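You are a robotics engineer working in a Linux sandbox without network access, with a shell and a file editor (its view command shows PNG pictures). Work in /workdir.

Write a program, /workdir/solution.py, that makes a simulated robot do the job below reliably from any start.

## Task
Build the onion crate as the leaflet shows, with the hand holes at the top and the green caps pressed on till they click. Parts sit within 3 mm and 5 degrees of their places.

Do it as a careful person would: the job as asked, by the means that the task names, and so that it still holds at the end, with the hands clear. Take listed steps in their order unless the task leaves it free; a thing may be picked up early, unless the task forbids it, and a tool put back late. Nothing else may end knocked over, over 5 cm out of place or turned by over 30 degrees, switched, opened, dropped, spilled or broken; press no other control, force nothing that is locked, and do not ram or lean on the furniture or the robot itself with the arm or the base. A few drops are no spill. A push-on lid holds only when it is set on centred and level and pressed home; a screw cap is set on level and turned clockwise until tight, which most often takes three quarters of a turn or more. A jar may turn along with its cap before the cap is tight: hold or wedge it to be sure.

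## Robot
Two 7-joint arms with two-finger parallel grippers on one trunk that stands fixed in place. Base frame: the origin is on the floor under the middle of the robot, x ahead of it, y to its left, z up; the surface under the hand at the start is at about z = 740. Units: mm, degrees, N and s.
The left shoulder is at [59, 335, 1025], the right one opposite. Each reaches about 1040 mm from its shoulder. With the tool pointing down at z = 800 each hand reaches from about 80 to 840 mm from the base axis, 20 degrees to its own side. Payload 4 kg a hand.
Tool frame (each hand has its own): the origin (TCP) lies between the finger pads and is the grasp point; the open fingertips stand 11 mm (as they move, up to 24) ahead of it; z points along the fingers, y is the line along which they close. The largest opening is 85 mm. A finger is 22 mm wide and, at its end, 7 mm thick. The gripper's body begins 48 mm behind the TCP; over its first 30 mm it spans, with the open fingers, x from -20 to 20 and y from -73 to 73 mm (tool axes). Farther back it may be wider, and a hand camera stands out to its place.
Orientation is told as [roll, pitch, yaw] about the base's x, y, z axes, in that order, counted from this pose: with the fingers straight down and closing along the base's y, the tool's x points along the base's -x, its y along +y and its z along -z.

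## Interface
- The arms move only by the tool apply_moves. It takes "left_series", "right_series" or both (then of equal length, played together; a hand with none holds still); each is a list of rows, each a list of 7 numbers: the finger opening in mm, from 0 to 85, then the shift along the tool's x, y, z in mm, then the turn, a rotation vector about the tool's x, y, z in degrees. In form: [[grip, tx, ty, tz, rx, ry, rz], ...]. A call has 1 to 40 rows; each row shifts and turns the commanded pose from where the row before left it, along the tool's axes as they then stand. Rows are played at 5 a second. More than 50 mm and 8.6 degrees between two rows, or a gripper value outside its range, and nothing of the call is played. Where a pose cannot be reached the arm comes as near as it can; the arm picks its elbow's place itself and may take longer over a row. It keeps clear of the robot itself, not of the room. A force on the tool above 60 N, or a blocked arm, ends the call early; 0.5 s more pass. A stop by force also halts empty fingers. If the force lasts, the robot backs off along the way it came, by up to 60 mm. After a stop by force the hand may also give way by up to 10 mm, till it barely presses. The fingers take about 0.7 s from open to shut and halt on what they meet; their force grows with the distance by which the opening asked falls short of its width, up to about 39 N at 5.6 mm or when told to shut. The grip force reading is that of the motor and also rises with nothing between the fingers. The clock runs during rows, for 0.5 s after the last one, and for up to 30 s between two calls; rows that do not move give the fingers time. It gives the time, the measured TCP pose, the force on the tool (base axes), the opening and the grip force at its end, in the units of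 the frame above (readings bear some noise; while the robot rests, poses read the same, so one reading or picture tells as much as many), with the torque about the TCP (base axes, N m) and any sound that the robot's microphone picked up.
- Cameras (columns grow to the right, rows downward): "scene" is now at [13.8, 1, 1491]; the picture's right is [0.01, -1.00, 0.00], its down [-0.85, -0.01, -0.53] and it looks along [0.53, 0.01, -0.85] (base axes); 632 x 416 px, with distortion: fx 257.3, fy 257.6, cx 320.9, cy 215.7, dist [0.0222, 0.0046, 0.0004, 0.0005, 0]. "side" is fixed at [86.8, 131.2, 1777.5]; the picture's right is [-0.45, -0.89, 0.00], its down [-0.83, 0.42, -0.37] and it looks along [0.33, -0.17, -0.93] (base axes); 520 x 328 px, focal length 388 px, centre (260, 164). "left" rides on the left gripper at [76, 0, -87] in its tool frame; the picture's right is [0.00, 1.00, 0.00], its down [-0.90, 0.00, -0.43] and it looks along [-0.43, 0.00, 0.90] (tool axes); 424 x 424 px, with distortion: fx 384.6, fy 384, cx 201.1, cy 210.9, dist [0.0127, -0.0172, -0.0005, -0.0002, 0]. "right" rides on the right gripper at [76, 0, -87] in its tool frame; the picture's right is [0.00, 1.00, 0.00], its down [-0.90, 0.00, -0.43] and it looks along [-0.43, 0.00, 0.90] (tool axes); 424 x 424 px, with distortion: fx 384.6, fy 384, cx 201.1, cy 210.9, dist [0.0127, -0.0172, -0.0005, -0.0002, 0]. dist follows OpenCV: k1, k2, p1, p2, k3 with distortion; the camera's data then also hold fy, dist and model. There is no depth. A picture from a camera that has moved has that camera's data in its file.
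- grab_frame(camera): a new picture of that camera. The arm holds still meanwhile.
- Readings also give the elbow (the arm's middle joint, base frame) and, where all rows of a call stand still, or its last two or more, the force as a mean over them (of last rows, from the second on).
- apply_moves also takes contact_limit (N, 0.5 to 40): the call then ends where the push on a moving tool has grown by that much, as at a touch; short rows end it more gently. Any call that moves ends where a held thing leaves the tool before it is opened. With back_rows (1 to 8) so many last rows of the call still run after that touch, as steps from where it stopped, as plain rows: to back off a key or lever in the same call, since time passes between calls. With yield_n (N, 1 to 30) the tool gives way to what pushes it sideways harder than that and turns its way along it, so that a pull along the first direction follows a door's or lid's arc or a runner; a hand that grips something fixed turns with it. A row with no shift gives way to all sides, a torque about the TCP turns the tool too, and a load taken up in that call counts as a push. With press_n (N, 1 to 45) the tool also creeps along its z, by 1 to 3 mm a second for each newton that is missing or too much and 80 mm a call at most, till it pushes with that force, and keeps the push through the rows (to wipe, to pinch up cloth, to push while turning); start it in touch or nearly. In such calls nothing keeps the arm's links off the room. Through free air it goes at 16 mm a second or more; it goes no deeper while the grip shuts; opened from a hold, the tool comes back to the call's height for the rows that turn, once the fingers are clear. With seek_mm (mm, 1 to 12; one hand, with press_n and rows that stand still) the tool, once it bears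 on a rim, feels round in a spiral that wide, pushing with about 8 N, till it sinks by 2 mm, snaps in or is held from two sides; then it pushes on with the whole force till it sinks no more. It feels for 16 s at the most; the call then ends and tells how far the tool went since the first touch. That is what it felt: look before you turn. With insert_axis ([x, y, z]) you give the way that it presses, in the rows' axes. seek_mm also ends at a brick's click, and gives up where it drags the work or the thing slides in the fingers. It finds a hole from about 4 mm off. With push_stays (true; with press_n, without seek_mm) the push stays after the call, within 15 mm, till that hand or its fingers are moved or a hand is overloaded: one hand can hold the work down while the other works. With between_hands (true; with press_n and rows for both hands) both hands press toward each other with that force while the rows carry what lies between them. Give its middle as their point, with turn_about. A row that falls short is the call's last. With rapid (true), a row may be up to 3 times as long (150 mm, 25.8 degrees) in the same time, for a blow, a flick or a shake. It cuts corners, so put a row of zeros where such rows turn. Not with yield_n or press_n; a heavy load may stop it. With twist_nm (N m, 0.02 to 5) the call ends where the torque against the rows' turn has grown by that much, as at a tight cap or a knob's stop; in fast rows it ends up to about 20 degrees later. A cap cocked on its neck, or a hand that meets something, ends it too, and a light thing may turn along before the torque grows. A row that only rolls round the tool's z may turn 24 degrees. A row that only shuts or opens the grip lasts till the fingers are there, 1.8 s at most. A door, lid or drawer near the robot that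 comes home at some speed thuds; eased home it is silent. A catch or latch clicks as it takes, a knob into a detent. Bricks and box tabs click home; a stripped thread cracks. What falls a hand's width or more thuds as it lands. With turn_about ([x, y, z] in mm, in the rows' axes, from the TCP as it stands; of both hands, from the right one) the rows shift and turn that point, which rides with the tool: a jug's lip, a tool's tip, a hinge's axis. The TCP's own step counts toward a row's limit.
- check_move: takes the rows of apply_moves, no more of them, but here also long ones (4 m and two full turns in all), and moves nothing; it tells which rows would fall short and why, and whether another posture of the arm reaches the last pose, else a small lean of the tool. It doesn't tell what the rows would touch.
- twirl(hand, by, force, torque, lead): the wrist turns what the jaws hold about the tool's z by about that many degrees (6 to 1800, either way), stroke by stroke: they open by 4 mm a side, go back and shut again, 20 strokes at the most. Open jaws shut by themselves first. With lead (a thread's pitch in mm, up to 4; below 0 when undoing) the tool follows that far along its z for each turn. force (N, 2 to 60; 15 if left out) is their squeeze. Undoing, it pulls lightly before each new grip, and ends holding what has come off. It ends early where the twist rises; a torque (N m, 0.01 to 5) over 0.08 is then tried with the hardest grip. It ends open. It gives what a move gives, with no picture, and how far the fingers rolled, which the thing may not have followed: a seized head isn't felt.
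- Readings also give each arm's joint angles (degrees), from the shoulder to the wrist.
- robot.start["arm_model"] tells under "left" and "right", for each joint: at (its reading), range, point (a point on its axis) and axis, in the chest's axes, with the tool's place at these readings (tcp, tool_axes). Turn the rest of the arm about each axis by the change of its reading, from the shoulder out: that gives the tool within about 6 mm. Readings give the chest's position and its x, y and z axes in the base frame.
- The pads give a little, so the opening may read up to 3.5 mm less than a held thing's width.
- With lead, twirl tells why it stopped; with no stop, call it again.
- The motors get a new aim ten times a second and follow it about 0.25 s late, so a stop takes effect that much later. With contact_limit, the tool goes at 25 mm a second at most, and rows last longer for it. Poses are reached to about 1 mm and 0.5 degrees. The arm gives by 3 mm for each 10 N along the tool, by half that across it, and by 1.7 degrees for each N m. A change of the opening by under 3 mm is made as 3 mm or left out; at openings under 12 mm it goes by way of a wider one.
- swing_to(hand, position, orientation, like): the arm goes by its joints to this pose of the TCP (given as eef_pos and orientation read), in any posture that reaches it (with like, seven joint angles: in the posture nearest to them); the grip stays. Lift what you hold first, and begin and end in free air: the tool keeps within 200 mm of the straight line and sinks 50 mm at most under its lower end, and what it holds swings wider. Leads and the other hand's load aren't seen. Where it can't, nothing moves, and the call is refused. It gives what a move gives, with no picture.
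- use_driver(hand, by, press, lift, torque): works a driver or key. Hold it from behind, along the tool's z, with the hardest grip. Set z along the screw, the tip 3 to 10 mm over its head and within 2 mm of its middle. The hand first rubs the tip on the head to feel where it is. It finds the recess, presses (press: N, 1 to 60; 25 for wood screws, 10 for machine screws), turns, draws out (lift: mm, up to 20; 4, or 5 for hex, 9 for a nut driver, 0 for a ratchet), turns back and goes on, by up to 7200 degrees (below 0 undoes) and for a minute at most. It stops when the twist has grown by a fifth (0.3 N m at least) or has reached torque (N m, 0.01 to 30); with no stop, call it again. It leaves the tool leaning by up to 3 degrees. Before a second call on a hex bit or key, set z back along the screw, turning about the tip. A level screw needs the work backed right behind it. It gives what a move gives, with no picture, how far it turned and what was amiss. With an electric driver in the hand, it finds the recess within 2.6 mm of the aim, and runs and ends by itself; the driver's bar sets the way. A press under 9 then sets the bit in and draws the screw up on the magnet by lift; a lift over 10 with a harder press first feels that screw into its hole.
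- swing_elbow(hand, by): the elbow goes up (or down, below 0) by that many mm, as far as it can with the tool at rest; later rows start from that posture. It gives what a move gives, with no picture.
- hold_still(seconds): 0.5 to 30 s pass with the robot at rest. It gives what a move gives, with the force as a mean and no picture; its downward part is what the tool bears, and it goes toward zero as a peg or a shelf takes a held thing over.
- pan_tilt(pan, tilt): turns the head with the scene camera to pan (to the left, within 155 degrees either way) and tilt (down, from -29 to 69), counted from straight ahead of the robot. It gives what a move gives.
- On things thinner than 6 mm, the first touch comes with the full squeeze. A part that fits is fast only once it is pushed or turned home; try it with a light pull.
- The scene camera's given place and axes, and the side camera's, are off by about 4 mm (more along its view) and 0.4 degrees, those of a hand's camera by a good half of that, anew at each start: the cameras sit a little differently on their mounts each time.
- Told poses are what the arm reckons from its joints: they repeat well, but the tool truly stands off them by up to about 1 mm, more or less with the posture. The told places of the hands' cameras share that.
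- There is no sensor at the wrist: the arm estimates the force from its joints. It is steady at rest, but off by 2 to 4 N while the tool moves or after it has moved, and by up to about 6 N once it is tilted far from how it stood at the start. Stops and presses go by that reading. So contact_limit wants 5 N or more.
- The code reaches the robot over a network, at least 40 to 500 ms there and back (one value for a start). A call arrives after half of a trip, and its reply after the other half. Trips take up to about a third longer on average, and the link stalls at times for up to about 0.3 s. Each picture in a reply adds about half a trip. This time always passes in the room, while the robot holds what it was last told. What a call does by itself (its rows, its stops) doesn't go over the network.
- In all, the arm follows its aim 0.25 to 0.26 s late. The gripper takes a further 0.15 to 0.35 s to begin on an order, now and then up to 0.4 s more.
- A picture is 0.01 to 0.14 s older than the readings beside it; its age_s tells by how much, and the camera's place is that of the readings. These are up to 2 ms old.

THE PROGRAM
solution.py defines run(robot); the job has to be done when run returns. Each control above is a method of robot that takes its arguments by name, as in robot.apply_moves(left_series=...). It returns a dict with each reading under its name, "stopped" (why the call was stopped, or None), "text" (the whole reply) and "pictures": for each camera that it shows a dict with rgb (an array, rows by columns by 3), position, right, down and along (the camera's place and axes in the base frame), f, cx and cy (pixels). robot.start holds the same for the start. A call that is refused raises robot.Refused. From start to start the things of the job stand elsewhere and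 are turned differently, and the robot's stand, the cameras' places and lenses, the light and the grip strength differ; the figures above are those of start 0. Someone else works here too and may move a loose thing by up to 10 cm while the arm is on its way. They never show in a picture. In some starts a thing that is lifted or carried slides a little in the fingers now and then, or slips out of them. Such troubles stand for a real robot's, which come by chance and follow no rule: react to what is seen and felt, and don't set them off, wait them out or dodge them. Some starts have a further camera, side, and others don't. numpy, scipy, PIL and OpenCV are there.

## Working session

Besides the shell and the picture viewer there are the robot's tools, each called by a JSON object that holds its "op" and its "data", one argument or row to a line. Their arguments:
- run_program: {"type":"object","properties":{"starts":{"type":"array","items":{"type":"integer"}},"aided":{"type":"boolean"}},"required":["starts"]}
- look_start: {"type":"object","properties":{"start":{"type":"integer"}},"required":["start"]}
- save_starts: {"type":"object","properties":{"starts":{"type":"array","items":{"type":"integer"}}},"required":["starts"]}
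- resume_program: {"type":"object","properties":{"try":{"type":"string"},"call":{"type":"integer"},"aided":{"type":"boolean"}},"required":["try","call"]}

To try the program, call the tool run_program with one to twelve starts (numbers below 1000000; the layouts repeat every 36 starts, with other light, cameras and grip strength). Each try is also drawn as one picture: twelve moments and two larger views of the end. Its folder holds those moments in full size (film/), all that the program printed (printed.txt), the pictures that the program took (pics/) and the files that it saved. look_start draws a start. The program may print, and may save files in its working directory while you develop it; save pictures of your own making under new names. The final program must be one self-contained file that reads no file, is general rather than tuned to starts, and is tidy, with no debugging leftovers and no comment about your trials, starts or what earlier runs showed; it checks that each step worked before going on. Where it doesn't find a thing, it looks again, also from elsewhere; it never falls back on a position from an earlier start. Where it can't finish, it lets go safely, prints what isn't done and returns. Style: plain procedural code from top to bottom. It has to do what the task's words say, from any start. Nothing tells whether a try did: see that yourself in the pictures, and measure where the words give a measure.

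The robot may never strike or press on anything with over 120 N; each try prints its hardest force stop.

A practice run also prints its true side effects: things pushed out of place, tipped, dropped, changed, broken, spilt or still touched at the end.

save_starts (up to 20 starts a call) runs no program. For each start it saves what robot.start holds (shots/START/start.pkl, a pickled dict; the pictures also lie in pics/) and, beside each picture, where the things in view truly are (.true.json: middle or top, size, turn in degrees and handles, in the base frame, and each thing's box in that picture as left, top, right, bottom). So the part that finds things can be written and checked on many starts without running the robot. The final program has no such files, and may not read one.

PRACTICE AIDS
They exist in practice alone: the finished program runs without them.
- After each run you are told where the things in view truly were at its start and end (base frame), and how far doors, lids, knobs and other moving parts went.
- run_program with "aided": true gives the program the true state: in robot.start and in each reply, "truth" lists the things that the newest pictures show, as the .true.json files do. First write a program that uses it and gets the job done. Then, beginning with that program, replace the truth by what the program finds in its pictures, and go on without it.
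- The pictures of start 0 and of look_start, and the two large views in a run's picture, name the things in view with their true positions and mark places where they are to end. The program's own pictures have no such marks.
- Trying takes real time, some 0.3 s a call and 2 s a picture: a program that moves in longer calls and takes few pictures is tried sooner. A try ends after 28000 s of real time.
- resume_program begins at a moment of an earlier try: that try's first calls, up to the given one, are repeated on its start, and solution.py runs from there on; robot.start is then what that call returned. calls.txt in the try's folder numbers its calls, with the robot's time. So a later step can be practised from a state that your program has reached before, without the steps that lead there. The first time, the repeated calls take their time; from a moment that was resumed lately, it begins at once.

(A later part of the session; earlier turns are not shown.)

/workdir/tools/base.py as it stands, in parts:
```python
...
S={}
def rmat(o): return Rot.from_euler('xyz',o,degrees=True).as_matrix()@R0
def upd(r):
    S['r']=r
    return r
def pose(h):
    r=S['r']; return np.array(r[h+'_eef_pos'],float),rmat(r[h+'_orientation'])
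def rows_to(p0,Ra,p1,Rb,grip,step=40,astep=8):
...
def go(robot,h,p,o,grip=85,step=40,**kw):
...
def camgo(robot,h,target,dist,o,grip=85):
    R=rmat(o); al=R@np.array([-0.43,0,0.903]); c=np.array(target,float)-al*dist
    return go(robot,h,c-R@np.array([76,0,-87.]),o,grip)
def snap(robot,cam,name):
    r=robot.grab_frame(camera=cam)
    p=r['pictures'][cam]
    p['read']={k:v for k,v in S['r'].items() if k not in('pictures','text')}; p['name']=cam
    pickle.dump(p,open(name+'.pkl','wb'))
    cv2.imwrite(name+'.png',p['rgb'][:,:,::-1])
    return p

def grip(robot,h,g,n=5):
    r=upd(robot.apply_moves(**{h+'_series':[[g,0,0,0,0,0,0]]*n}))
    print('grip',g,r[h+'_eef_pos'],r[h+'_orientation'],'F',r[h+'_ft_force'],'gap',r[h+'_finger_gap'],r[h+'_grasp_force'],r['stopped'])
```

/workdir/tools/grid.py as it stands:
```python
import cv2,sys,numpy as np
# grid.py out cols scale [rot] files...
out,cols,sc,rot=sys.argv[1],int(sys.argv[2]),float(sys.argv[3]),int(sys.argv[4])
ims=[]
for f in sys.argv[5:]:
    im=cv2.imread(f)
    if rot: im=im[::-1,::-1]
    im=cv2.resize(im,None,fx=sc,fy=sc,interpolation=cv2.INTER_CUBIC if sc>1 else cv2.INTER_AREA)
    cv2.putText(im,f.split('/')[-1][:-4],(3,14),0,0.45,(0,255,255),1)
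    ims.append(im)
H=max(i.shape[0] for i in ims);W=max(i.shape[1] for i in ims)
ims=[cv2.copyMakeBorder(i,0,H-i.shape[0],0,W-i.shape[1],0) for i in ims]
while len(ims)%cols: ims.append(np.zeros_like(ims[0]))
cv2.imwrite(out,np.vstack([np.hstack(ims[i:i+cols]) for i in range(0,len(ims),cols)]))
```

```bash
cd /workdir; cat > tools/vis.py <<'E'
import numpy as np, cv2
from scipy.spatial.transform import Rotation as Rot
from scipy.spatial import cKDTree
from scipy.ndimage import map_coordinates

def T(p=(0,0,0),rv=(0,0,0)):
    M=np.eye(4); M[:3,:3]=Rot.from_rotvec(rv,degrees=True).as_matrix(); M[:3,3]=p; return M
def flat(x,y,z,yaw): return T((x,y,z),(0,0,yaw))
inv=np.linalg.inv
def put(M,P): return P@M[:3,:3].T+M[:3,3]
def six(M): return np.r_[M[:3,3],Rot.from_matrix(M[:3,:3]).as_rotvec(degrees=True)]
def campose(p):
    M=np.eye(4); u,_,v=np.linalg.svd(np.array([p['right'],p['down'],p['along']]).T); M[:3,:3]=u@v; M[:3,3]=p['position']; return M
a=np.radians(25.5)
MOUNT=np.array([[0,-np.cos(a),-np.sin(a),75.7],[1,0,0,0],[0,-np.sin(a),np.cos(a),-86.55],[0,0,0,1]])
def project(p,Q):
    z=np.maximum(Q[...,2],1e-3); x=Q[...,0]/z; y=Q[...,1]/z
    k1,k2,p1,p2,k3=p.get('dist',np.zeros(5)); r=np.minimum(x*x+y*y,4); g=1+r*(k1+r*(k2+r*k3))
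    return np.stack([p['f']*(x*g+2*p1*x*y+p2*(r+2*x*x))+p['cx'],p.get('fy',p['f'])*(y*g+p1*(r+2*y*y)+2*p2*x*y)+p['cy']],-1)
def rect(x0,x1,y0,y1,z):
    c=[(x0,y0,z),(x1,y0,z),(x1,y1,z),(x0,y1,z)]; return [(c[i],c[(i+1)%4]) for i in range(4)]
def sample(edges,step,trim=1.5):
    P=[];D=[];I=[]
    for i,(a,b) in enumerate(np.array(edges,float)):
        L=np.linalg.norm(b-a); d=(b-a)/L; t=min(trim,L/2)
        s=np.linspace(t,L-t,max(1,int((L-2*t)/step)+1))
        P.append(a+s[:,None]*d); D.append(np.tile(d,(len(s),1))); I.append(np.full(len(s),i))
    return np.vstack(P),np.vstack(D),np.concatenate(I)
def feature(rgb,gamma=1.0):
    return cv2.GaussianBlur((rgb.astype(np.float32)/255)**gamma,(0,0),0.6)
def find_edges(F,uv,tan,R):
    n=np.stack([-tan[:,1],tan[:,0]],-1); s=np.arange(-R-1,R+1.01,0.25); t=np.array([-2,-1,0,1,2.])
    xy=(uv[:,None,None]+s[None,:,None,None]*n[:,None,None]+t[None,None,:,None]*tan[:,None,None])
    v=np.stack([map_coordinates(F[...,c],[xy[...,1],xy[...,0]],order=1,mode='nearest') for c in range(3)],-1).mean(2)
    g=np.linalg.norm(v[:,6:]-v[:,:-6],axis=-1); s=s[3:-3]
    k=np.clip(g.argmax(1),1,len(s)-2); i=np.arange(len(k))
    l,m,r=g[i,k-1],g[i,k],g[i,k+1]
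    off=s[k]+0.25*np.clip(0.5*(l-r)/np.minimum(l-2*m+r,-1e-9),-1,1)
    return uv+off[:,None]*n,n,m*(np.abs(off)<R-0.3)
E
cat > tools/cal.py <<'E'
import sys,glob,pickle; sys.path.insert(0,'tools')
from vis import *
from base import rmat
from scipy.optimize import least_squares
np.set_printoptions(precision=2,suppress=True,linewidth=170)
run=sys.argv[1]; gamma=float(sys.argv[2]); B=flat(535,30,758,-90)
def edges(g):
    L,W,hx,hy,s=g
    e=rect(-L,L,-W,W,0)
    for a in(-1,1):
        for b in(-1,1): e+=rect(a*hx-s,a*hx+s,b*hy-s,b*hy+s,0)
    return e
g0=np.array([122,82,105,65,7.2])
P0,D0,I0=sample(edges(g0),2.0)
E0=np.array(edges(g0),float); frac=np.linalg.norm(P0-E0[I0,0],axis=1)/np.linalg.norm(E0[I0,1]-E0[I0,0],axis=1)
def pts(g):
    E=np.array(edges(g),float); return E[I0,0]+frac[:,None]*(E[I0,1]-E[I0,0])
for h in('right','left'):
    ps=[pickle.load(open(f,'rb')) for f in sorted(glob.glob(f'{run}/{h}_b*.pkl'))]
    Fs=[feature(p['rgb'],gamma) for p in ps]
    he=np.zeros(6); g=g0.copy(); dv=np.zeros((len(ps),6))
    for it,R in enumerate((10,6,3,2.5,2.5)):
        obs=[]
        for p,F,d in zip(ps,Fs,dv):
            M=inv(campose(p)@T(he[:3],he[3:]))@B@T(d[:3],d[3:]); P=pts(g)
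            uv=project(p,put(M,P)); tn=project(p,put(M,P+D0*0.1))-uv; tn/=np.linalg.norm(tn,axis=1)[:,None]
            ok=(uv>8).all(1)&(uv<416).all(1)&~((uv[:,1]>255)&((uv[:,0]<95)|(uv[:,0]>328)))
            # outer edges only where they are silhouettes
            c=inv(M)[:3,3]; near=np.array([c[1]<-82,c[0]>122,c[1]>82,c[0]<-122]+[False]*16)[I0]
            ok&=~near
            q,n,m=find_edges(F,uv[ok],tn[ok],R); k=m>0.03
            obs.append((np.where(ok)[0][k],q[k],n[k]))
        free=it>=2
        def res(x):
            he=x[:6]; g=x[6:11]; dv=x[11:].reshape(-1,6) if free else np.zeros((len(ps),6)); P=pts(g); out=[]
            for p,(i,q,n),d in zip(ps,obs,dv):
                M=inv(campose(p)@T(he[:3],he[3:]))@B@T(d[:3],d[3:])
                out.append(((project(p,put(M,P[i]))-q)*n).sum(1))
            return np.concatenate(out+[(dv*[.5,.5,.5,3,3,3]).ravel(),(g-g0)*[.1,.1,30,.1,.1]])
        x=least_squares(res,np.r_[he,g,dv.ravel() if free else []],loss='soft_l1',f_scale=0.4,max_nfev=12).x
        he,g=x[:6],x[6:11]
        if free: dv=x[11:].reshape(-1,6)
        print(h,'he',he,'g',g,'med',np.median(np.abs(res(x))))
    for k,(p,d) in enumerate(zip(ps,dv)):
        r=p['read']; Tt=np.eye(4); Tt[:3,:3]=rmat(r[h+'_orientation']); Tt[:3,3]=r[h+'_eef_pos']
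        Tc=campose(p)@inv(MOUNT)
        err=B@T(d[:3],d[3:])@inv(B)   # apparent displacement of the world
        tcp=Tc[:3,3]
        print(k,len(obs[k][0]),'cam-eef',tcp-Tt[:3,3],Rot.from_matrix(Tc[:3,:3]@Tt[:3,:3].T).as_rotvec(degrees=True),'board shift',B[:3,:3]@d[:3],B[:3,:3]@d[3:])
E
time python3 tools/cal.py runs/005_start0 1.0
```

```text
right he [-2.03  0.06  0.34 -0.32  0.16  0.05] g [121.78  81.71 104.97  64.99   7.22] med 0.37125591618131637
right he [-2.02 -0.02  0.33 -0.35  0.15  0.06] g [121.77  81.74 104.97  64.98   7.22] med 0.33491132940041535
right he [-1.64  1.03  0.48 -0.15  0.08  0.05] g [121.81  81.76 105.    64.98   7.22] med 0.1140122547055395
right he [-1.63  1.02  0.49 -0.15  0.08  0.04] g [121.81  81.76 105.    64.98   7.22] med 0.11583760935384878
right he [-1.63  1.02  0.49 -0.15  0.08  0.05] g [121.81  81.76 105.    64.98   7.22] med 0.11670235282048033
0 357 cam-eef [ 0.07  0.33 -0.37] [-0.06  0.12 -0.16] board shift [ 0.09 -0.1  -0.59] [-0.04 -0.05 -0.01]
1 370 cam-eef [ 0.36  0.56 -0.16] [-0.04  0.1  -0.1 ] board shift [ 0.4   0.28 -0.22] [-0.07 -0.1   0.01]
2 370 cam-eef [0.14 0.64 1.03] [-0.01  0.14  0.09] board shift [ 0.25  0.31 -0.04] [-0.02  0.05  0.02]
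3 444 cam-eef [0.73 0.56 0.16] [-0.24 -0.02 -0.25] board shift [ 0.59  0.24 -0.26] [-0.11 -0.01  0.02]
4 419 cam-eef [0.02 0.12 0.6 ] [ 0.01  0.   -0.11] board shift [ 0.07  0.3  -0.44] [-0.15  0.07  0.04]
5 457 cam-eef [ 0.02  0.54 -0.06] [-0.03  0.08 -0.06] board shift [ 0.53  0.19 -0.29] [-0.06  0.08  0.01]
6 379 cam-eef [-0.11  0.28 -0.17] [-0.13  0.1  -0.14] board shift [ 0.34  0.24 -0.13] [-0.07 -0.06  0.01]
7 453 cam-eef [ 0.06  0.91 -0.25] [-0.09  0.16 -0.14] board shift [ 0.34  0.35 -0.45] [-0.26  0.02  0.05]
8 354 cam-eef [0.25 0.96 0.07] [-0.09  0.07 -0.05] board shift [ 0.75  0.41 -0.24] [-0.11 -0.02  0.05]
9 374 cam-eef [ 0.44  0.81 -0.56] [-0.05  0.13 -0.09] board shift [ 0.78  0.38 -0.18] [-0.33  0.12  0.03]
10 373 cam-eef [ 0.47  0.66 -1.  ] [-0.21 -0.06 -0.04] board shift [ 1.01  0.08 -0.36] [-0.12 -0.11  0.01]
11 444 cam-eef [0.35 0.55 0.03] [-0.05  0.04 -0.07] board shift [ 0.44  0.37 -0.25] [-0.18  0.08  0.01]
12 419 cam-eef [ 0.45  0.7  -0.11] [-0.1   0.03 -0.01] board shift [ 0.6  -0.19 -0.36] [-0.2   0.04  0.  ]
13 456 cam-eef [0.61 0.77 0.43] [ 0.07  0.02 -0.13] board shift [ 0.45  0.42 -0.22] [-0.17  0.18  0.02]
14 91 cam-eef [-0.07 -0.28 -1.21] [ 0.03  0.04 -0.1 ] board shift [ 0.52  0.17 -0.08] [-0.02 -0.04  0.  ]
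15 180 cam-eef [-0.27  1.19 -0.02] [-0.08  0.08 -0.11] board shift [ 0.3   0.05 -0.45] [-0.13  0.04 -0.06]
16 91 cam-eef [0.4  0.68 0.07] [-0.24  0.13 -0.16] board shift [0.28 0.2  0.5 ] [-0.01 -0.01 -0.02]
17 187 cam-eef [ 0.18  0.42 -0.16] [-0.04  0.11 -0.1 ] board shift [ 0.53 -0.   -0.12] [0.09 0.07 0.01]
18 118 cam-eef [0.5  0.48 0.62] [-0.08  0.03 -0.15] board shift [0.35 0.37 0.89] [ 0.06 -0.03  0.03]
19 148 cam-eef [ 0.31  0.24 -0.32] [-0.09  0.16 -0.17] board shift [0.17 0.13 0.36] [-0.04 -0.03  0.02]
20 114 cam-eef [0.14 0.32 0.02] [-0.02  0.07 -0.13] board shift [-0.1  -0.06  0.91] [ 0.22 -0.11  0.15]
21 132 cam-eef [0.11 0.57 0.11] [-0.03  0.13 -0.16] board shift [0.07 0.21 0.78] [-0.61  0.01 -0.12]
22 134 cam-eef [ 0.33  0.44 -0.16] [-0.03  0.08 -0.06] board shift [-0.08  0.01  0.29] [-0.01 -0.02 -0.11]
23 134 cam-eef [ 0.41  0.42 -0.18] [-0.04  0.1  -0.07] board shift [-0.14  0.01  0.42] [ 0.01 -0.04 -0.1 ]
24 134 cam-eef [ 0.46  0.3  -0.12] [-0.06  0.03 -0.16] board shift [-0.13  0.01  0.44] [ 0.05 -0.06 -0.12]
25 134 cam-eef [ 0.42  0.4  -0.07] [-0.08  0.02 -0.08] board shift [-0.08 -0.07  1.62] [-0.11 -0.05  0.  ]
left he [ 0.47 -2.06  4.87 -0.04 -0.02  0.05] g [121.71  81.66 104.96  64.9    7.21] med 0.4372094266498431
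left he [ 0.47 -2.31  5.35 -0.07 -0.03  0.05] g [121.65  81.56 104.9   64.85   7.2 ] med 0.4228709348621313
left he [ 0.09 -2.2   4.89 -0.06  0.07  0.06] g [121.82  81.75 105.    65.     7.2 ] med 0.1069735964437183
left he [ 0.12 -2.19  4.88 -0.06  0.06  0.06] g [121.82  81.75 105.    65.     7.2 ] med 0.10758086354418461
left he [ 0.12 -2.19  4.88 -0.06  0.06  0.06] g [121.82  81.75 105.    65.     7.2 ] med 0.10699515442788342
0 347 cam-eef [ 0.29 -0.34 -0.35] [-0.3  -0.02 -0.13] board shift [ 0.04 -0.52 -0.51] [-0.04 -0.05 -0.01]
1 367 cam-eef [-0.01 -0.35  0.12] [-0.03 -0.09 -0.09] board shift [ 0.06 -0.06 -0.21] [-0.05  0.06  0.01]
2 379 cam-eef [ 0.22 -0.77 -0.16] [-0.18  0.15 -0.21] board shift [-0.13 -0.62 -0.35] [-0.02 -0.07 -0.03]
3 436 cam-eef [0.3  0.51 1.04] [-0.04 -0.04 -0.06] board shift [-0.1  -0.06 -0.08] [-0.09  0.07 -0.02]
4 419 cam-eef [-0.06 -1.09 -0.27] [-0.16  0.05 -0.33] board shift [-0.27 -0.4  -0.26] [-0.11  0.18 -0.02]
5 453 cam-eef [-0.   -0.85  0.21] [-0.1   0.05 -0.07] board shift [-0.4  -0.07 -0.23] [-0.12  0.18 -0.  ]
6 365 cam-eef [ 0.04  0.13 -0.99] [-0.1   0.05 -0.25] board shift [-0.08 -0.54 -0.15] [-0.11 -0.05  0.02]
7 436 cam-eef [ 0.1  -0.73 -0.26] [-0.05  0.17 -0.14] board shift [-0.88 -0.31 -0.25] [-0.16  0.11  0.02]
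8 344 cam-eef [-0.    0.37 -0.36] [-0.01 -0.03 -0.18] board shift [-0.12 -0.43  0.25] [-0.14  0.03  0.03]
9 365 cam-eef [ 0.03 -0.36  0.01] [ 0.02  0.08 -0.11] board shift [-0.64 -0.5  -0.07] [-0.17 -0.    0.02]
10 379 cam-eef [ 0.12 -0.51 -0.77] [ 0.08  0.03 -0.19] board shift [-0.16 -0.76  0.02] [-0.07  0.07  0.01]
11 433 cam-eef [0.05 0.27 0.05] [ 0.13 -0.12 -0.4 ] board shift [-0.17 -0.73 -0.1 ] [-0.24  0.15  0.02]
12 418 cam-eef [-0.23 -0.27  0.23] [ 0.02  0.07 -0.14] board shift [-0.35 -0.47 -0.08] [-0.2  -0.01  0.03]
13 454 cam-eef [-0.94 -1.47 -0.38] [-0.21  0.11 -0.17] board shift [ 0.1  -0.81 -0.11] [-0.14  0.    0.03]
14 88 cam-eef [ 0.35 -0.54  0.22] [ 0.    0.1  -0.11] board shift [ 0.09 -0.24 -0.16] [-0.02 -0.03 -0.02]
15 180 cam-eef [ 0.23 -0.86  0.69] [ 0.    0.14 -0.12] board shift [-0.17 -0.36 -0.32] [-0.04 -0.06 -0.08]
16 89 cam-eef [-0.08 -0.39 -0.22] [-0.02  0.15 -0.14] board shift [-0.23 -0.04  0.34] [-0.01 -0.   -0.02]
17 187 cam-eef [-0.13 -0.59 -0.17] [-0.1   0.09 -0.16] board shift [-0.2  -0.28 -0.13] [0.05 0.08 0.02]
18 118 cam-eef [-0.17 -0.54 -0.65] [-0.07  0.11 -0.14] board shift [ 0.09 -0.13  0.04] [ 0.11 -0.11 -0.05]
19 146 cam-eef [ 0.34 -0.44  0.01] [-0.03  0.1  -0.09] board shift [-0.23  0.01  1.06] [ 0.02 -0.01 -0.06]
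20 112 cam-eef [ 0.14 -1.56 -1.4 ] [ 0.01  0.04 -0.18] board shift [-0.36 -0.09  0.54] [ 0.12 -0.03  0.15]
21 139 cam-eef [-0.16 -0.75 -0.9 ] [-0.01  0.14 -0.15] board shift [-0.3  -0.09  0.56] [-0.8   0.04 -0.01]
22 139 cam-eef [ 0.   -0.52 -0.43] [-0.11  0.06 -0.13] board shift [ 0.04 -0.02 -0.11] [-0.96  0.06 -0.04]
23 139 cam-eef [-0.28 -0.76 -0.12] [-0.1   0.05 -0.14] board shift [-0.38 -0.26 -0.12] [-0.41  0.04  0.  ]
24 139 cam-eef [ 0.06 -1.01  0.11] [-0.1   0.03 -0.14] board shift [-0.03 -0.42 -0.06] [-0.28  0.02 -0.03]
25 138 cam-eef [-0.38 -0.73 -0.22] [-0.11  0.05 -0.14] board shift [-0.43 -0.24  0.39] [-0.26  0.   -0.06]
real	0m34.013s
user	0m41.707s
sys	0m0.626s
```

```bash
cd /workdir; cat tools/base.py > solution.py; cat >> solution.py <<'E'
def still(robot,h,g,n=3):
    return upd(robot.apply_moves(**{h+'_series':[[g,0,0,0,0,0,0]]*n}))
def run(robot):
    upd(robot.start)
    go(robot,'right',[450,-330,1050],[0,0,0])
    # slat
    go(robot,'left',[360,320,900],[0,0,90],26)
    go(robot,'left',[360,320,784],[0,0,90],26,step=20); still(robot,'left',26); snap(robot,'left','s_pre')
    grip(robot,'left',0); snap(robot,'left','s_grip')
    go(robot,'left',[360,320,820],[0,0,90],0,step=10)
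    go(robot,'left',[400,320,1000],[0,0,90],0)
    go(robot,'left',[560,40,1000],[0,0,180],0); still(robot,'left',0); snap(robot,'left','s_held')
    upd(robot.swing_to(hand='right',position=[560,-250,1000],orientation=[0,-64.5,90]))
    camgo(robot,'right',[560,40,985],260,[0,-64.5,90]); still(robot,'right',85); snap(robot,'right','s_side')
    camgo(robot,'right',[470,40,985],130,[0,-64.5,90]); still(robot,'right',85); snap(robot,'right','s_side2')
    camgo(robot,'right',[560,40,985],260,[0,-64.5,90])
    go(robot,'left',[560,40,1000],[0,0,90],0)
    camgo(robot,'right',[560,-58,985],130,[0,-64.5,90]); still(robot,'right',85); snap(robot,'right','s_end')
    camgo(robot,'right',[560,-58,985],300,[0,-64.5,90])
    go(robot,'left',[360,320,1000],[0,0,90],0)
    go(robot,'left',[360,320,820],[0,0,90],0)
    go(robot,'left',[360,320,784],[0,0,90],0,step=5,contact_limit=8)
    grip(robot,'left',26)
    go(robot,'left',[360,320,900],[0,0,90],26)
    # rail
    go(robot,'left',[630,320,900],[0,0,90],40)
    go(robot,'left',[630,320,776],[0,0,90],40,step=20); still(robot,'left',40); snap(robot,'left','r_pre')
    grip(robot,'left',0); snap(robot,'left','r_grip')
    go(robot,'left',[630,320,820],[0,0,90],0,step=10)
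    go(robot,'left',[600,320,1000],[0,0,90],0)
    go(robot,'left',[560,90,1040],[0,0,90],0)
    camgo(robot,'right',[560,-15,1020],130,[0,-95,90]); still(robot,'right',85); snap(robot,'right','r_under')
    camgo(robot,'right',[560,-15,1020],300,[0,-64.5,90])
    go(robot,'left',[630,320,1000],[0,0,90],0)
    go(robot,'left',[630,320,820],[0,0,90],0)
    go(robot,'left',[630,320,776],[0,0,90],0,step=5,contact_limit=8)
    grip(robot,'left',40)
    go(robot,'left',[630,320,1000],[0,0,90],40)
    upd(robot.swing_to(hand='right',position=[450,-200,1050],orientation=[0,0,0],like=robot.start['right_joint angles']))
    # cap
    go(robot,'right',[380,-130,950],[0,0,0],50)
    go(robot,'right',[380,-130,775],[0,0,0],50,step=20); still(robot,'right',50); snap(robot,'right','c_pre')
    grip(robot,'right',0); snap(robot,'right','c_grip')
    go(robot,'right',[380,-130,1000],[0,0,0],0)
    go(robot,'right',[560,-40,1050],[0,0,-90],0)
    upd(robot.swing_to(hand='left',position=[560,250,930],orientation=[0,-64.5,-90]))
    camgo(robot,'left',[560,-40,1035],130,[0,-64.5,-90]); still(robot,'left',85); snap(robot,'left','c_side')
    camgo(robot,'left',[560,-40,1035],125,[0,-110,-90]); still(robot,'left',85); snap(robot,'left','c_under')
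E
```

```text
(no output)
```

{"op": "run_program", "data": {
  "starts": [0],
  "aided": true
}}

```text
start 0: the program ran to its end; ended at 139 s after 64 calls; force stops 0; side effects: crate cap0 is still touched; picture: runs/006_start0/film.png
truly, at the start (base frame, mm): bottom board middle [535.0, 30.0, 749.0], turned -90.0 degrees; slat middle [360.0, 320.0, 765.0], turned -90.0 degrees; slat middle [398.0, 320.0, 765.0], turned -90.0 degrees; slat middle [436.0, 320.0, 765.0], turned -90.0 degrees; slat middle [474.0, 320.0, 765.0], turned -90.0 degrees; slat middle [512.0, 320.0, 765.0], turned -90.0 degrees; slat middle [550.0, 320.0, 765.0], turned -90.0 degrees; top rail middle [582.0, 320.0, 761.0], turned -90.0 degrees; top rail middle [630.0, 320.0, 761.0], turned -90.0 degrees; corner post middle [446.0, -158.0, 820.0], turned -91.0 degrees; corner post middle [445.0, -222.0, 820.0], turned -91.0 degrees; corner post middle [443.0, -286.0, 820.0], turned -91.0 degrees; corner post middle [442.0, -350.0, 820.0], turned -91.0 degrees; end board middle [524.0, -256.0, 799.0], turned -91.0 degrees; end board middle [589.0, -257.0, 799.0], turned -91.0 degrees; ball cap middle [380.0, -130.0, 759.0], turned -152.0 degrees
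truly, at the end (base frame, mm): bottom board middle [535.0, 30.0, 749.0], turned -90.0 degrees; slat middle [361.0, 320.0, 765.0], turned -90.0 degrees; slat middle [398.0, 320.0, 765.0], turned -90.0 degrees; slat middle [436.0, 320.0, 765.0], turned -90.0 degrees; slat middle [474.0, 320.0, 765.0], turned -90.0 degrees; slat middle [512.0, 320.0, 765.0], turned -90.0 degrees; slat middle [550.0, 320.0, 765.0], turned -90.0 degrees; top rail middle [582.0, 320.0, 761.0], turned -90.0 degrees; top rail middle [630.0, 321.0, 761.0], turned -90.0 degrees; corner post middle [446.0, -158.0, 820.0], turned -91.0 degrees; corner post middle [445.0, -222.0, 820.0], turned -91.0 degrees; corner post middle [443.0, -286.0, 820.0], turned -91.0 degrees; corner post middle [442.0, -350.0, 820.0], turned -91.0 degrees; end board middle [524.0, -256.0, 799.0], turned -91.0 degrees; end board middle [589.0, -257.0, 799.0], turned -91.0 degrees; ball cap middle [559.0, -39.0, 1035.0], turned 117.0 degrees
grip 0 [360.7, 320.1, 784.0] [0.1, -0.1, 90.0] F [0.8, -1.8, 0.5] gap 6.8 38.4 None
grip 26 [360.4, 320.1, 784.6] [0.2, 0.1, 90.1] F [1.1, -2.7, 0.3] gap 26.0 0.1 None
grip 0 [630.6, 319.6, 776.2] [0.0, 0.0, 90.1] F [0.0, -0.7, 2.2] gap 26.0 38.8 None
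grip 40 [630.1, 319.8, 776.0] [-0.1, 0.1, 90.2] F [-0.7, -0.6, 0.9] gap 40.3 0.1 None
grip 0 [380.3, -129.6, 775.2] [-0.2, 0.1, -0.2] F [-1.6, 0.7, 4.6] gap 23.7 39.2 None
go left [ 560.   -21.2 1066.2] -> [562.7, -14.1, 1065.3] [-0.4, -65.7, -89.4] F [3.6, 13.4, -5.8] gap 85.3 None t 132.8 []
go left [ 560.    -8.1 1047.1] -> [556.2, -14.8, 1048.7] [179.3, -71.7, 90.2] F [6.8, -0.9, -2.7] gap 85.3 None t 136.7 []
```

```bash
cd /workdir/runs/006_start0; python3 ../../tools/grid.py ../../view/a.png 4 1.0 1 s_pre.png s_held.png s_side.png s_side2.png s_end.png r_pre.png r_grip.png r_under.png c_pre.png c_grip.png c_side.png c_under.png
```

```text
(no output)
```

View /workdir/view/a.png

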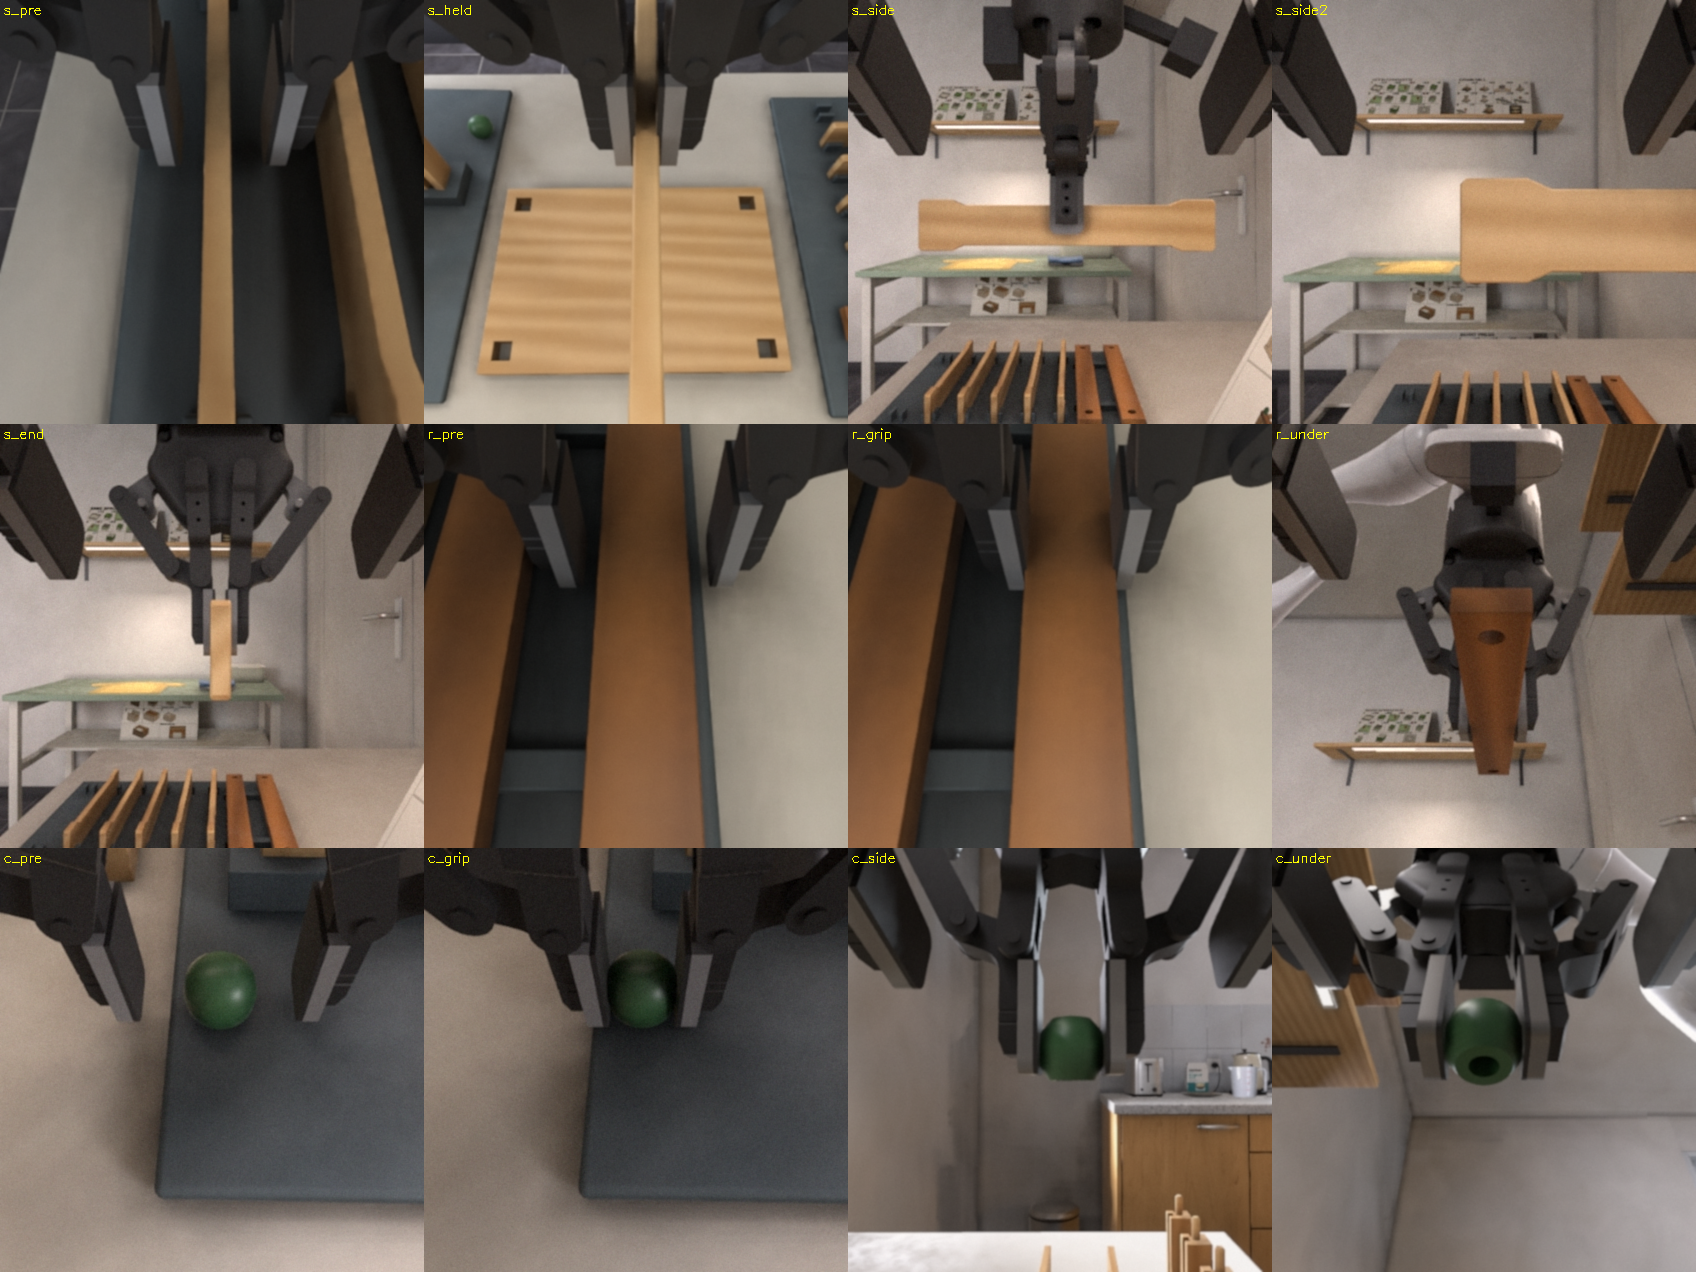

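```bash
cd /workdir; python3 - <<'E'
import cv2,numpy as np
def crop(f,x,y,w=130,s=4):
    im=cv2.imread(f)[::-1,::-1][y:y+w,x:x+w]; im=cv2.resize(im,None,fx=s,fy=s,interpolation=cv2.INTER_CUBIC)
    im=(255*(im/255.)**0.7).astype(np.uint8)
    for i in range(0,w,10):
        cv2.line(im,(i*s,0),(i*s,6),(0,255,255),1); cv2.line(im,(0,i*s),(6,i*s),(0,255,255),1)
    return im
L=[crop('runs/006_start0/s_side2.png',175,165),crop('runs/004_start0/tenon1.png',160,135),crop('runs/006_start0/c_side.png',160,135),crop('runs/006_start0/c_under.png',145,130),crop('runs/004_start0/pre2.png',155,15),crop('runs/003_start0/postside2.png',195,70)]
cv2.imwrite('view/a.png',np.vstack([np.hstack(L[:3]),np.hstack(L[3:])]))
E
```

```text
(no output)
```

View /workdir/view/a.png

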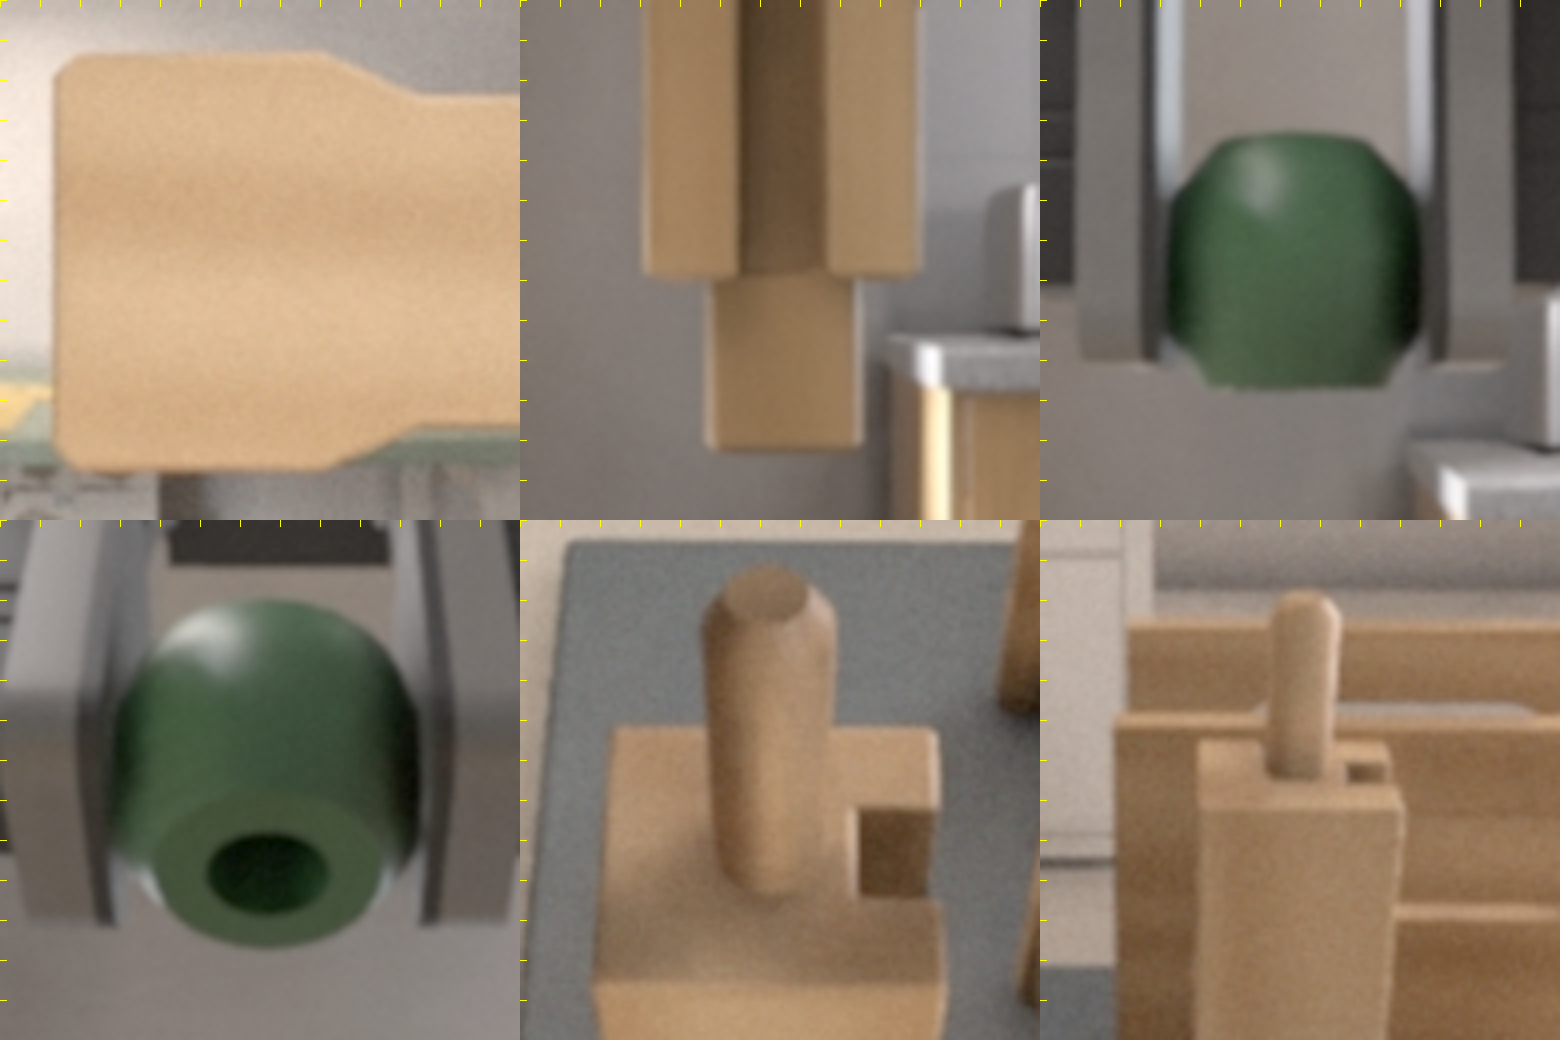

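```bash
cd /workdir; cat >> tools/base.py <<'E'
def still(robot,h,g,n=3,**kw):
    return upd(robot.apply_moves(**{h+'_series':[[g,0,0,0,0,0,0]]*n},**kw))
def show(tag,h):
    r=S['r']; print(tag,r[h+'_eef_pos'],r[h+'_orientation'],'F',r[h+'_ft_force'],r[h+'_ft_torque'],r['stopped'],r['time_s'])
def rel(robot,h,g,d,n=1,tail=0,**kw):
    R=pose(h)[1]; v=R.T@np.array(d,float)/n
    return upd(robot.apply_moves(**{h+'_series':[[g,*map(float,v),0,0,0]]*n+[[g,0,0,0,0,0,0]]*tail},**kw))
E
cat tools/base.py > solution.py; cat >> solution.py <<'E'
def run(robot):
    upd(robot.start); h='right'
    go(robot,'left',[420,380,1050],[0,0,0])
    go(robot,h,[446,-158,930],[0,0,-1],46); still(robot,h,46)
    go(robot,h,[446,-158,866],[0,0,-1],46,step=15)
    grip(robot,h,0)
    go(robot,h,[446,-158,920],[0,0,-1],0,step=10)
    go(robot,h,[470,135,920],[0,0,0],0); show('a',h)
    for i in range(4): still(robot,h,0,1); show('still',h)
    for i in range(10): rel(robot,h,0,[0,0,-2],1,1); show('down2',h)
    for i in range(8): rel(robot,h,0,[0,0.25,0],1,1); show('y.25',h)
    rel(robot,h,0,[0,-2,-20],4,2); show('down',h); snap(robot,h,'hover')
    for dx,dy in ((0,0),(0,1),(0,-1),(1,0),(-1,0),(0,2),(2,0),(0,0)):
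        go(robot,h,[470+dx,135+dy,878],[0,0,0],0); still(robot,h,0,1); show(f'== {dx} {dy}',h)
        r=rel(robot,h,0,[0,0,-10],10,contact_limit=6); show('   end',h)
        if (dx,dy)==(0,2): print(r['text'])
        snap(robot,h,f'p{dx}{dy}')
        rel(robot,h,0,[0,0,10],2); 
E
```

```text
(no output)
```

{"op": "run_program", "data": {
  "starts": [0],
  "aided": true
}}

```text
start 0: the program ran to its end; ended at 95 s after 71 calls; force stops 0; side effects: crate post0 is still touched; picture: runs/007_start0/film.png
truly, at the start (base frame, mm): bottom board middle [535.0, 30.0, 749.0], turned -90.0 degrees; slat middle [360.0, 320.0, 765.0], turned -90.0 degrees; slat middle [398.0, 320.0, 765.0], turned -90.0 degrees; slat middle [436.0, 320.0, 765.0], turned -90.0 degrees; slat middle [474.0, 320.0, 765.0], turned -90.0 degrees; slat middle [512.0, 320.0, 765.0], turned -90.0 degrees; slat middle [550.0, 320.0, 765.0], turned -90.0 degrees; top rail middle [582.0, 320.0, 761.0], turned -90.0 degrees; top rail middle [630.0, 320.0, 761.0], turned -90.0 degrees; corner post middle [446.0, -158.0, 820.0], turned -91.0 degrees; corner post middle [445.0, -222.0, 820.0], turned -91.0 degrees; corner post middle [443.0, -286.0, 820.0], turned -91.0 degrees; corner post middle [442.0, -350.0, 820.0], turned -91.0 degrees; end board middle [524.0, -256.0, 799.0], turned -91.0 degrees; end board middle [589.0, -257.0, 799.0], turned -91.0 degrees; ball cap middle [380.0, -130.0, 759.0], turned -152.0 degrees
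truly, at the end (base frame, mm): bottom board middle [534.0, 30.0, 749.0], turned -90.0 degrees; slat middle [360.0, 320.0, 765.0], turned -90.0 degrees; slat middle [398.0, 320.0, 765.0], turned -90.0 degrees; slat middle [436.0, 320.0, 765.0], turned -90.0 degrees; slat middle [474.0, 320.0, 765.0], turned -90.0 degrees; slat middle [512.0, 320.0, 765.0], turned -90.0 degrees; slat middle [550.0, 320.0, 765.0], turned -90.0 degrees; top rail middle [582.0, 320.0, 761.0], turned -90.0 degrees; top rail middle [630.0, 320.0, 761.0], turned -90.0 degrees; corner post middle [469.0, 135.0, 832.0], turned -90.0 degrees; corner post middle [445.0, -222.0, 820.0], turned -91.0 degrees; corner post middle [443.0, -286.0, 820.0], turned -91.0 degrees; corner post middle [442.0, -350.0, 820.0], turned -91.0 degrees; end board middle [524.0, -256.0, 799.0], turned -91.0 degrees; end board middle [589.0, -257.0, 799.0], turned -91.0 degrees; ball cap middle [380.0, -130.0, 759.0], turned -152.0 degrees
d; the commanded pose now lies on the row's line, as far along as the tool got 54.3
== 0 -1 [470.5, 134.5, 877.5] [-0.1, 0.3, 0.1] F [0.0, 2.2, 0.6] [-0.16, -0.19, 0.01] None 58.1
   end [470.7, 134.7, 867.2] [-0.1, 0.2, 0.1] F [0.2, 0.6, 3.0] [0.11, -0.33, 0.15] None 60.9
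== 1 0 [470.7, 135.4, 877.4] [-0.1, 0.3, 0.1] F [-0.9, -0.7, 0.5] [0.12, -0.27, -0.08] None 64.7
   end [470.3, 134.9, 867.9] [-0.1, 0.2, 0.1] F [-2.2, 0.9, 2.5] [-0.06, -0.57, 0.07] None 67.5
== -1 0 [468.6, 135.0, 878.1] [-0.1, -0.2, 0.1] F [-2.0, 0.6, 1.4] [0.02, -0.48, -0.21] None 71.2
   end [468.8, 134.5, 867.9] [-0.1, -0.5, 0.1] F [-0.2, -0.6, 1.8] [0.12, -0.34, 0.11] None 74.1
== 0 2 [470.3, 136.8, 878.4] [-0.1, -0.2, 0.1] F [-3.5, -0.5, 1.7] [0.12, -0.68, -0.04] None 77.8
   end [470.1, 136.9, 874.0] [-0.1, -0.3, 0.1] F [-2.2, 0.2, 3.9] [0.11, -0.54, 0.09] stopped in row 9 (right hand): the force on the tool changed by as much as was asked; the commanded pose now lies on the row's line, as far along as the tool got 80.5
time_s: 80.5
left_eef_pos: [420.5, 379.7, 1050.4]
left_orientation: [0.0, 0.0, 0.1]
left_ft_force: [0.8, -1.7, -1.2]
left_ft_torque: [0.22, 0.1, -0.06]
left_finger_gap: 85.3
left_grasp_force: 0.2
left_joint angles: [-51.5, 14.6, -54.7, 95.4, 12.3, 76.3, 174.7]
left_elbow: [116.9, 414.0, 1432.8]
right_eef_pos: [470.1, 136.9, 874.0]
right_orientation: [-0.1, -0.3, 0.1]
right_ft_force: [-2.2, 0.2, 3.9]
right_ft_torque: [0.11, -0.54, 0.09]
right_finger_gap: 23.9
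right_grasp_force: 38.8
right_joint angles: [36.5, 54.1, -29.7, 58.6, 25.1, 72.8, 117.3]
right_elbow: [336.1, -133.0, 1273.9]
right joints allow a turn about the tool's z of: [330.0, -70.0]
chest position: [0.1, 0.2, 1024.6]
chest axes: [[1.0, 0.0, 0.0], [0.0, 1.0, 0.0], [0.0, 0.0, 1.0]]
head pan, tilt: [0.7, 57.7]
stopped in row 9 (right hand): the force on the tool changed by as much as was asked; the commanded pose now lies on the row's line, as far along as the tool got
== 2 0 [471.8, 135.1, 877.1] [0.4, 0.3, -0.4] F [-0.3, 1.1, 3.3] [-0.16, -0.11, -0.02] None 84.2
   end [471.3, 134.8, 873.1] [0.3, 0.3, -0.4] F [-0.4, 1.0, 4.3] [-0.22, -0.08, 0.05] stopped in row 9 (right hand): the force on the tool changed by as much as was asked; the commanded pose now lies on the row's line, as far along as the tool got 86.8
== 0 0 [469.7, 134.8, 877.2] [-0.2, -0.2, 0.1] F [-1.2, 0.3, 3.3] [-0.02, -0.18, -0.04] None 90.6
   end [469.5, 135.3, 867.2] [-0.2, -0.2, 0.1] F [-2.3, -0.2, 3.2] [0.07, -0.46, 0.07] None 93.4
```

```bash
cd /workdir/runs/007_start0; head -42 printed.txt | cut -c1-150
```

```text
grip 0 [446.2, -158.7, 865.9] [0.2, -0.3, -1.3] F [-2.1, 2.1, 2.4] gap 23.9 38.7 None
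go right [470 135 920] -> [468.0, 134.8, 917.5] [-0.1, -0.1, 0.2] F [-1.8, -0.2, 2.1] gap 23.9 None t 14.0 []
a [468.0, 134.8, 917.5] [-0.1, -0.1, 0.2] F [-1.8, -0.2, 2.1] [0.07, -0.35, -0.09] None 14.0
still [468.3, 134.7, 917.9] [-0.1, -0.1, 0.2] F [-1.4, -0.2, 2.2] [0.05, -0.3, -0.11] None 15.0
still [468.3, 134.7, 917.9] [-0.1, -0.1, 0.2] F [-1.5, -0.2, 2.3] [0.06, -0.3, -0.12] None 16.0
still [468.3, 134.7, 917.9] [-0.1, -0.1, 0.2] F [-1.4, -0.2, 2.3] [0.04, -0.3, -0.12] None 17.0
still [468.3, 134.7, 917.9] [-0.1, -0.1, 0.2] F [-1.4, -0.2, 2.2] [0.05, -0.3, -0.12] None 18.1
down2 [468.2, 134.6, 915.1] [-0.1, 0.0, 0.2] F [-0.8, 0.1, 2.6] [0.01, -0.18, 0.08] None 19.3
down2 [468.5, 135.0, 914.0] [-0.1, -0.1, 0.2] F [-1.1, -0.1, 2.9] [0.04, -0.18, 0.08] None 20.5
down2 [468.4, 134.9, 911.8] [-0.1, -0.1, 0.2] F [-1.4, -0.4, 3.0] [0.0, -0.22, 0.09] None 21.7
down2 [468.2, 134.9, 909.7] [-0.1, -0.1, 0.2] F [-1.4, 0.2, 3.3] [-0.05, -0.23, 0.14] None 22.9
down2 [468.6, 135.1, 907.6] [-0.1, -0.1, 0.2] F [-1.2, 0.9, 3.8] [-0.18, -0.25, 0.13] None 24.2
down2 [468.4, 135.1, 905.3] [-0.1, -0.1, 0.2] F [-1.2, 1.4, 3.2] [-0.2, -0.24, 0.14] None 25.4
down2 [468.3, 135.2, 904.2] [-0.1, -0.1, 0.2] F [-1.3, 1.3, 3.0] [-0.19, -0.26, 0.12] None 26.6
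down2 [468.3, 134.9, 902.0] [-0.1, 0.0, 0.2] F [-1.3, 1.0, 2.9] [-0.15, -0.25, 0.16] None 27.9
down2 [468.3, 135.0, 900.1] [-0.1, -0.1, 0.2] F [-1.1, 1.1, 2.5] [-0.15, -0.26, 0.1] None 29.1
down2 [468.6, 135.3, 897.4] [-0.1, -0.1, 0.2] F [-1.8, 1.1, 2.3] [-0.08, -0.38, 0.07] None 30.3
y.25 [468.6, 135.3, 897.6] [-0.1, -0.1, 0.2] F [-1.6, 1.1, 2.2] [-0.08, -0.37, 0.07] None 31.5
y.25 [468.6, 135.3, 897.6] [-0.1, -0.1, 0.2] F [-1.7, 1.1, 2.3] [-0.08, -0.37, 0.06] None 32.9
y.25 [468.6, 135.3, 897.6] [-0.1, -0.1, 0.2] F [-1.7, 1.1, 2.3] [-0.09, -0.38, 0.06] None 34.1
y.25 [468.6, 135.3, 897.6] [-0.1, -0.1, 0.2] F [-1.7, 1.1, 2.3] [-0.08, -0.37, 0.06] None 35.4
y.25 [468.6, 135.3, 897.6] [-0.1, -0.1, 0.2] F [-1.7, 1.1, 2.3] [-0.08, -0.37, 0.07] None 36.6
y.25 [468.7, 136.0, 897.6] [-0.1, -0.1, 0.2] F [-1.0, 1.2, 2.1] [-0.11, -0.35, 0.01] None 37.9
y.25 [468.7, 136.0, 897.8] [-0.1, -0.1, 0.2] F [-1.0, 1.2, 2.1] [-0.12, -0.34, 0.01] None 39.0
y.25 [468.7, 136.0, 897.8] [-0.1, -0.1, 0.2] F [-0.9, 1.1, 2.1] [-0.1, -0.34, 0.02] None 40.3
down [468.9, 134.1, 877.4] [-0.1, 0.0, 0.2] F [-0.5, 1.0, 1.6] [-0.15, -0.18, 0.17] None 42.3
== 0 0 [469.7, 135.4, 878.6] [-0.1, -0.1, 0.2] F [-0.7, 0.3, 1.7] [-0.06, -0.27, 0.02] None 44.8
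   end [470.3, 135.0, 868.5] [-0.1, -0.1, 0.2] F [-0.1, 0.1, 2.1] [0.03, -0.25, 0.22] None 47.7
== 0 1 [470.1, 136.4, 877.8] [-0.1, -0.1, -0.3] F [-1.2, -1.1, -1.4] [0.2, -0.48, -0.16] None 51.6
   end [470.2, 134.9, 871.9] [-0.1, -0.1, -0.3] F [-0.7, 0.3, 1.6] [-0.15, -0.39, 0.03] stopped in row 9 (right hand): the force on the tool changed b
== 0 -1 [470.5, 134.5, 877.5] [-0.1, 0.3, 0.1] F [0.0, 2.2, 0.6] [-0.16, -0.19, 0.01] None 58.1
   end [470.7, 134.7, 867.2] [-0.1, 0.2, 0.1] F [0.2, 0.6, 3.0] [0.11, -0.33, 0.15] None 60.9
== 1 0 [470.7, 135.4, 877.4] [-0.1, 0.3, 0.1] F [-0.9, -0.7, 0.5] [0.12, -0.27, -0.08] None 64.7
   end [470.3, 134.9, 867.9] [-0.1, 0.2, 0.1] F [-2.2, 0.9, 2.5] [-0.06, -0.57, 0.07] None 67.5
== -1 0 [468.6, 135.0, 878.1] [-0.1, -0.2, 0.1] F [-2.0, 0.6, 1.4] [0.02, -0.48, -0.21] None 71.2
   end [468.8, 134.5, 867.9] [-0.1, -0.5, 0.1] F [-0.2, -0.6, 1.8] [0.12, -0.34, 0.11] None 74.1
== 0 2 [470.3, 136.8, 878.4] [-0.1, -0.2, 0.1] F [-3.5, -0.5, 1.7] [0.12, -0.68, -0.04] None 77.8
   end [470.1, 136.9, 874.0] [-0.1, -0.3, 0.1] F [-2.2, 0.2, 3.9] [0.11, -0.54, 0.09] stopped in row 9 (right hand): the force on the tool changed by 
time_s: 80.5
left_eef_pos: [420.5, 379.7, 1050.4]
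left_orientation: [0.0, 0.0, 0.1]
left_ft_force: [0.8, -1.7, -1.2]
```

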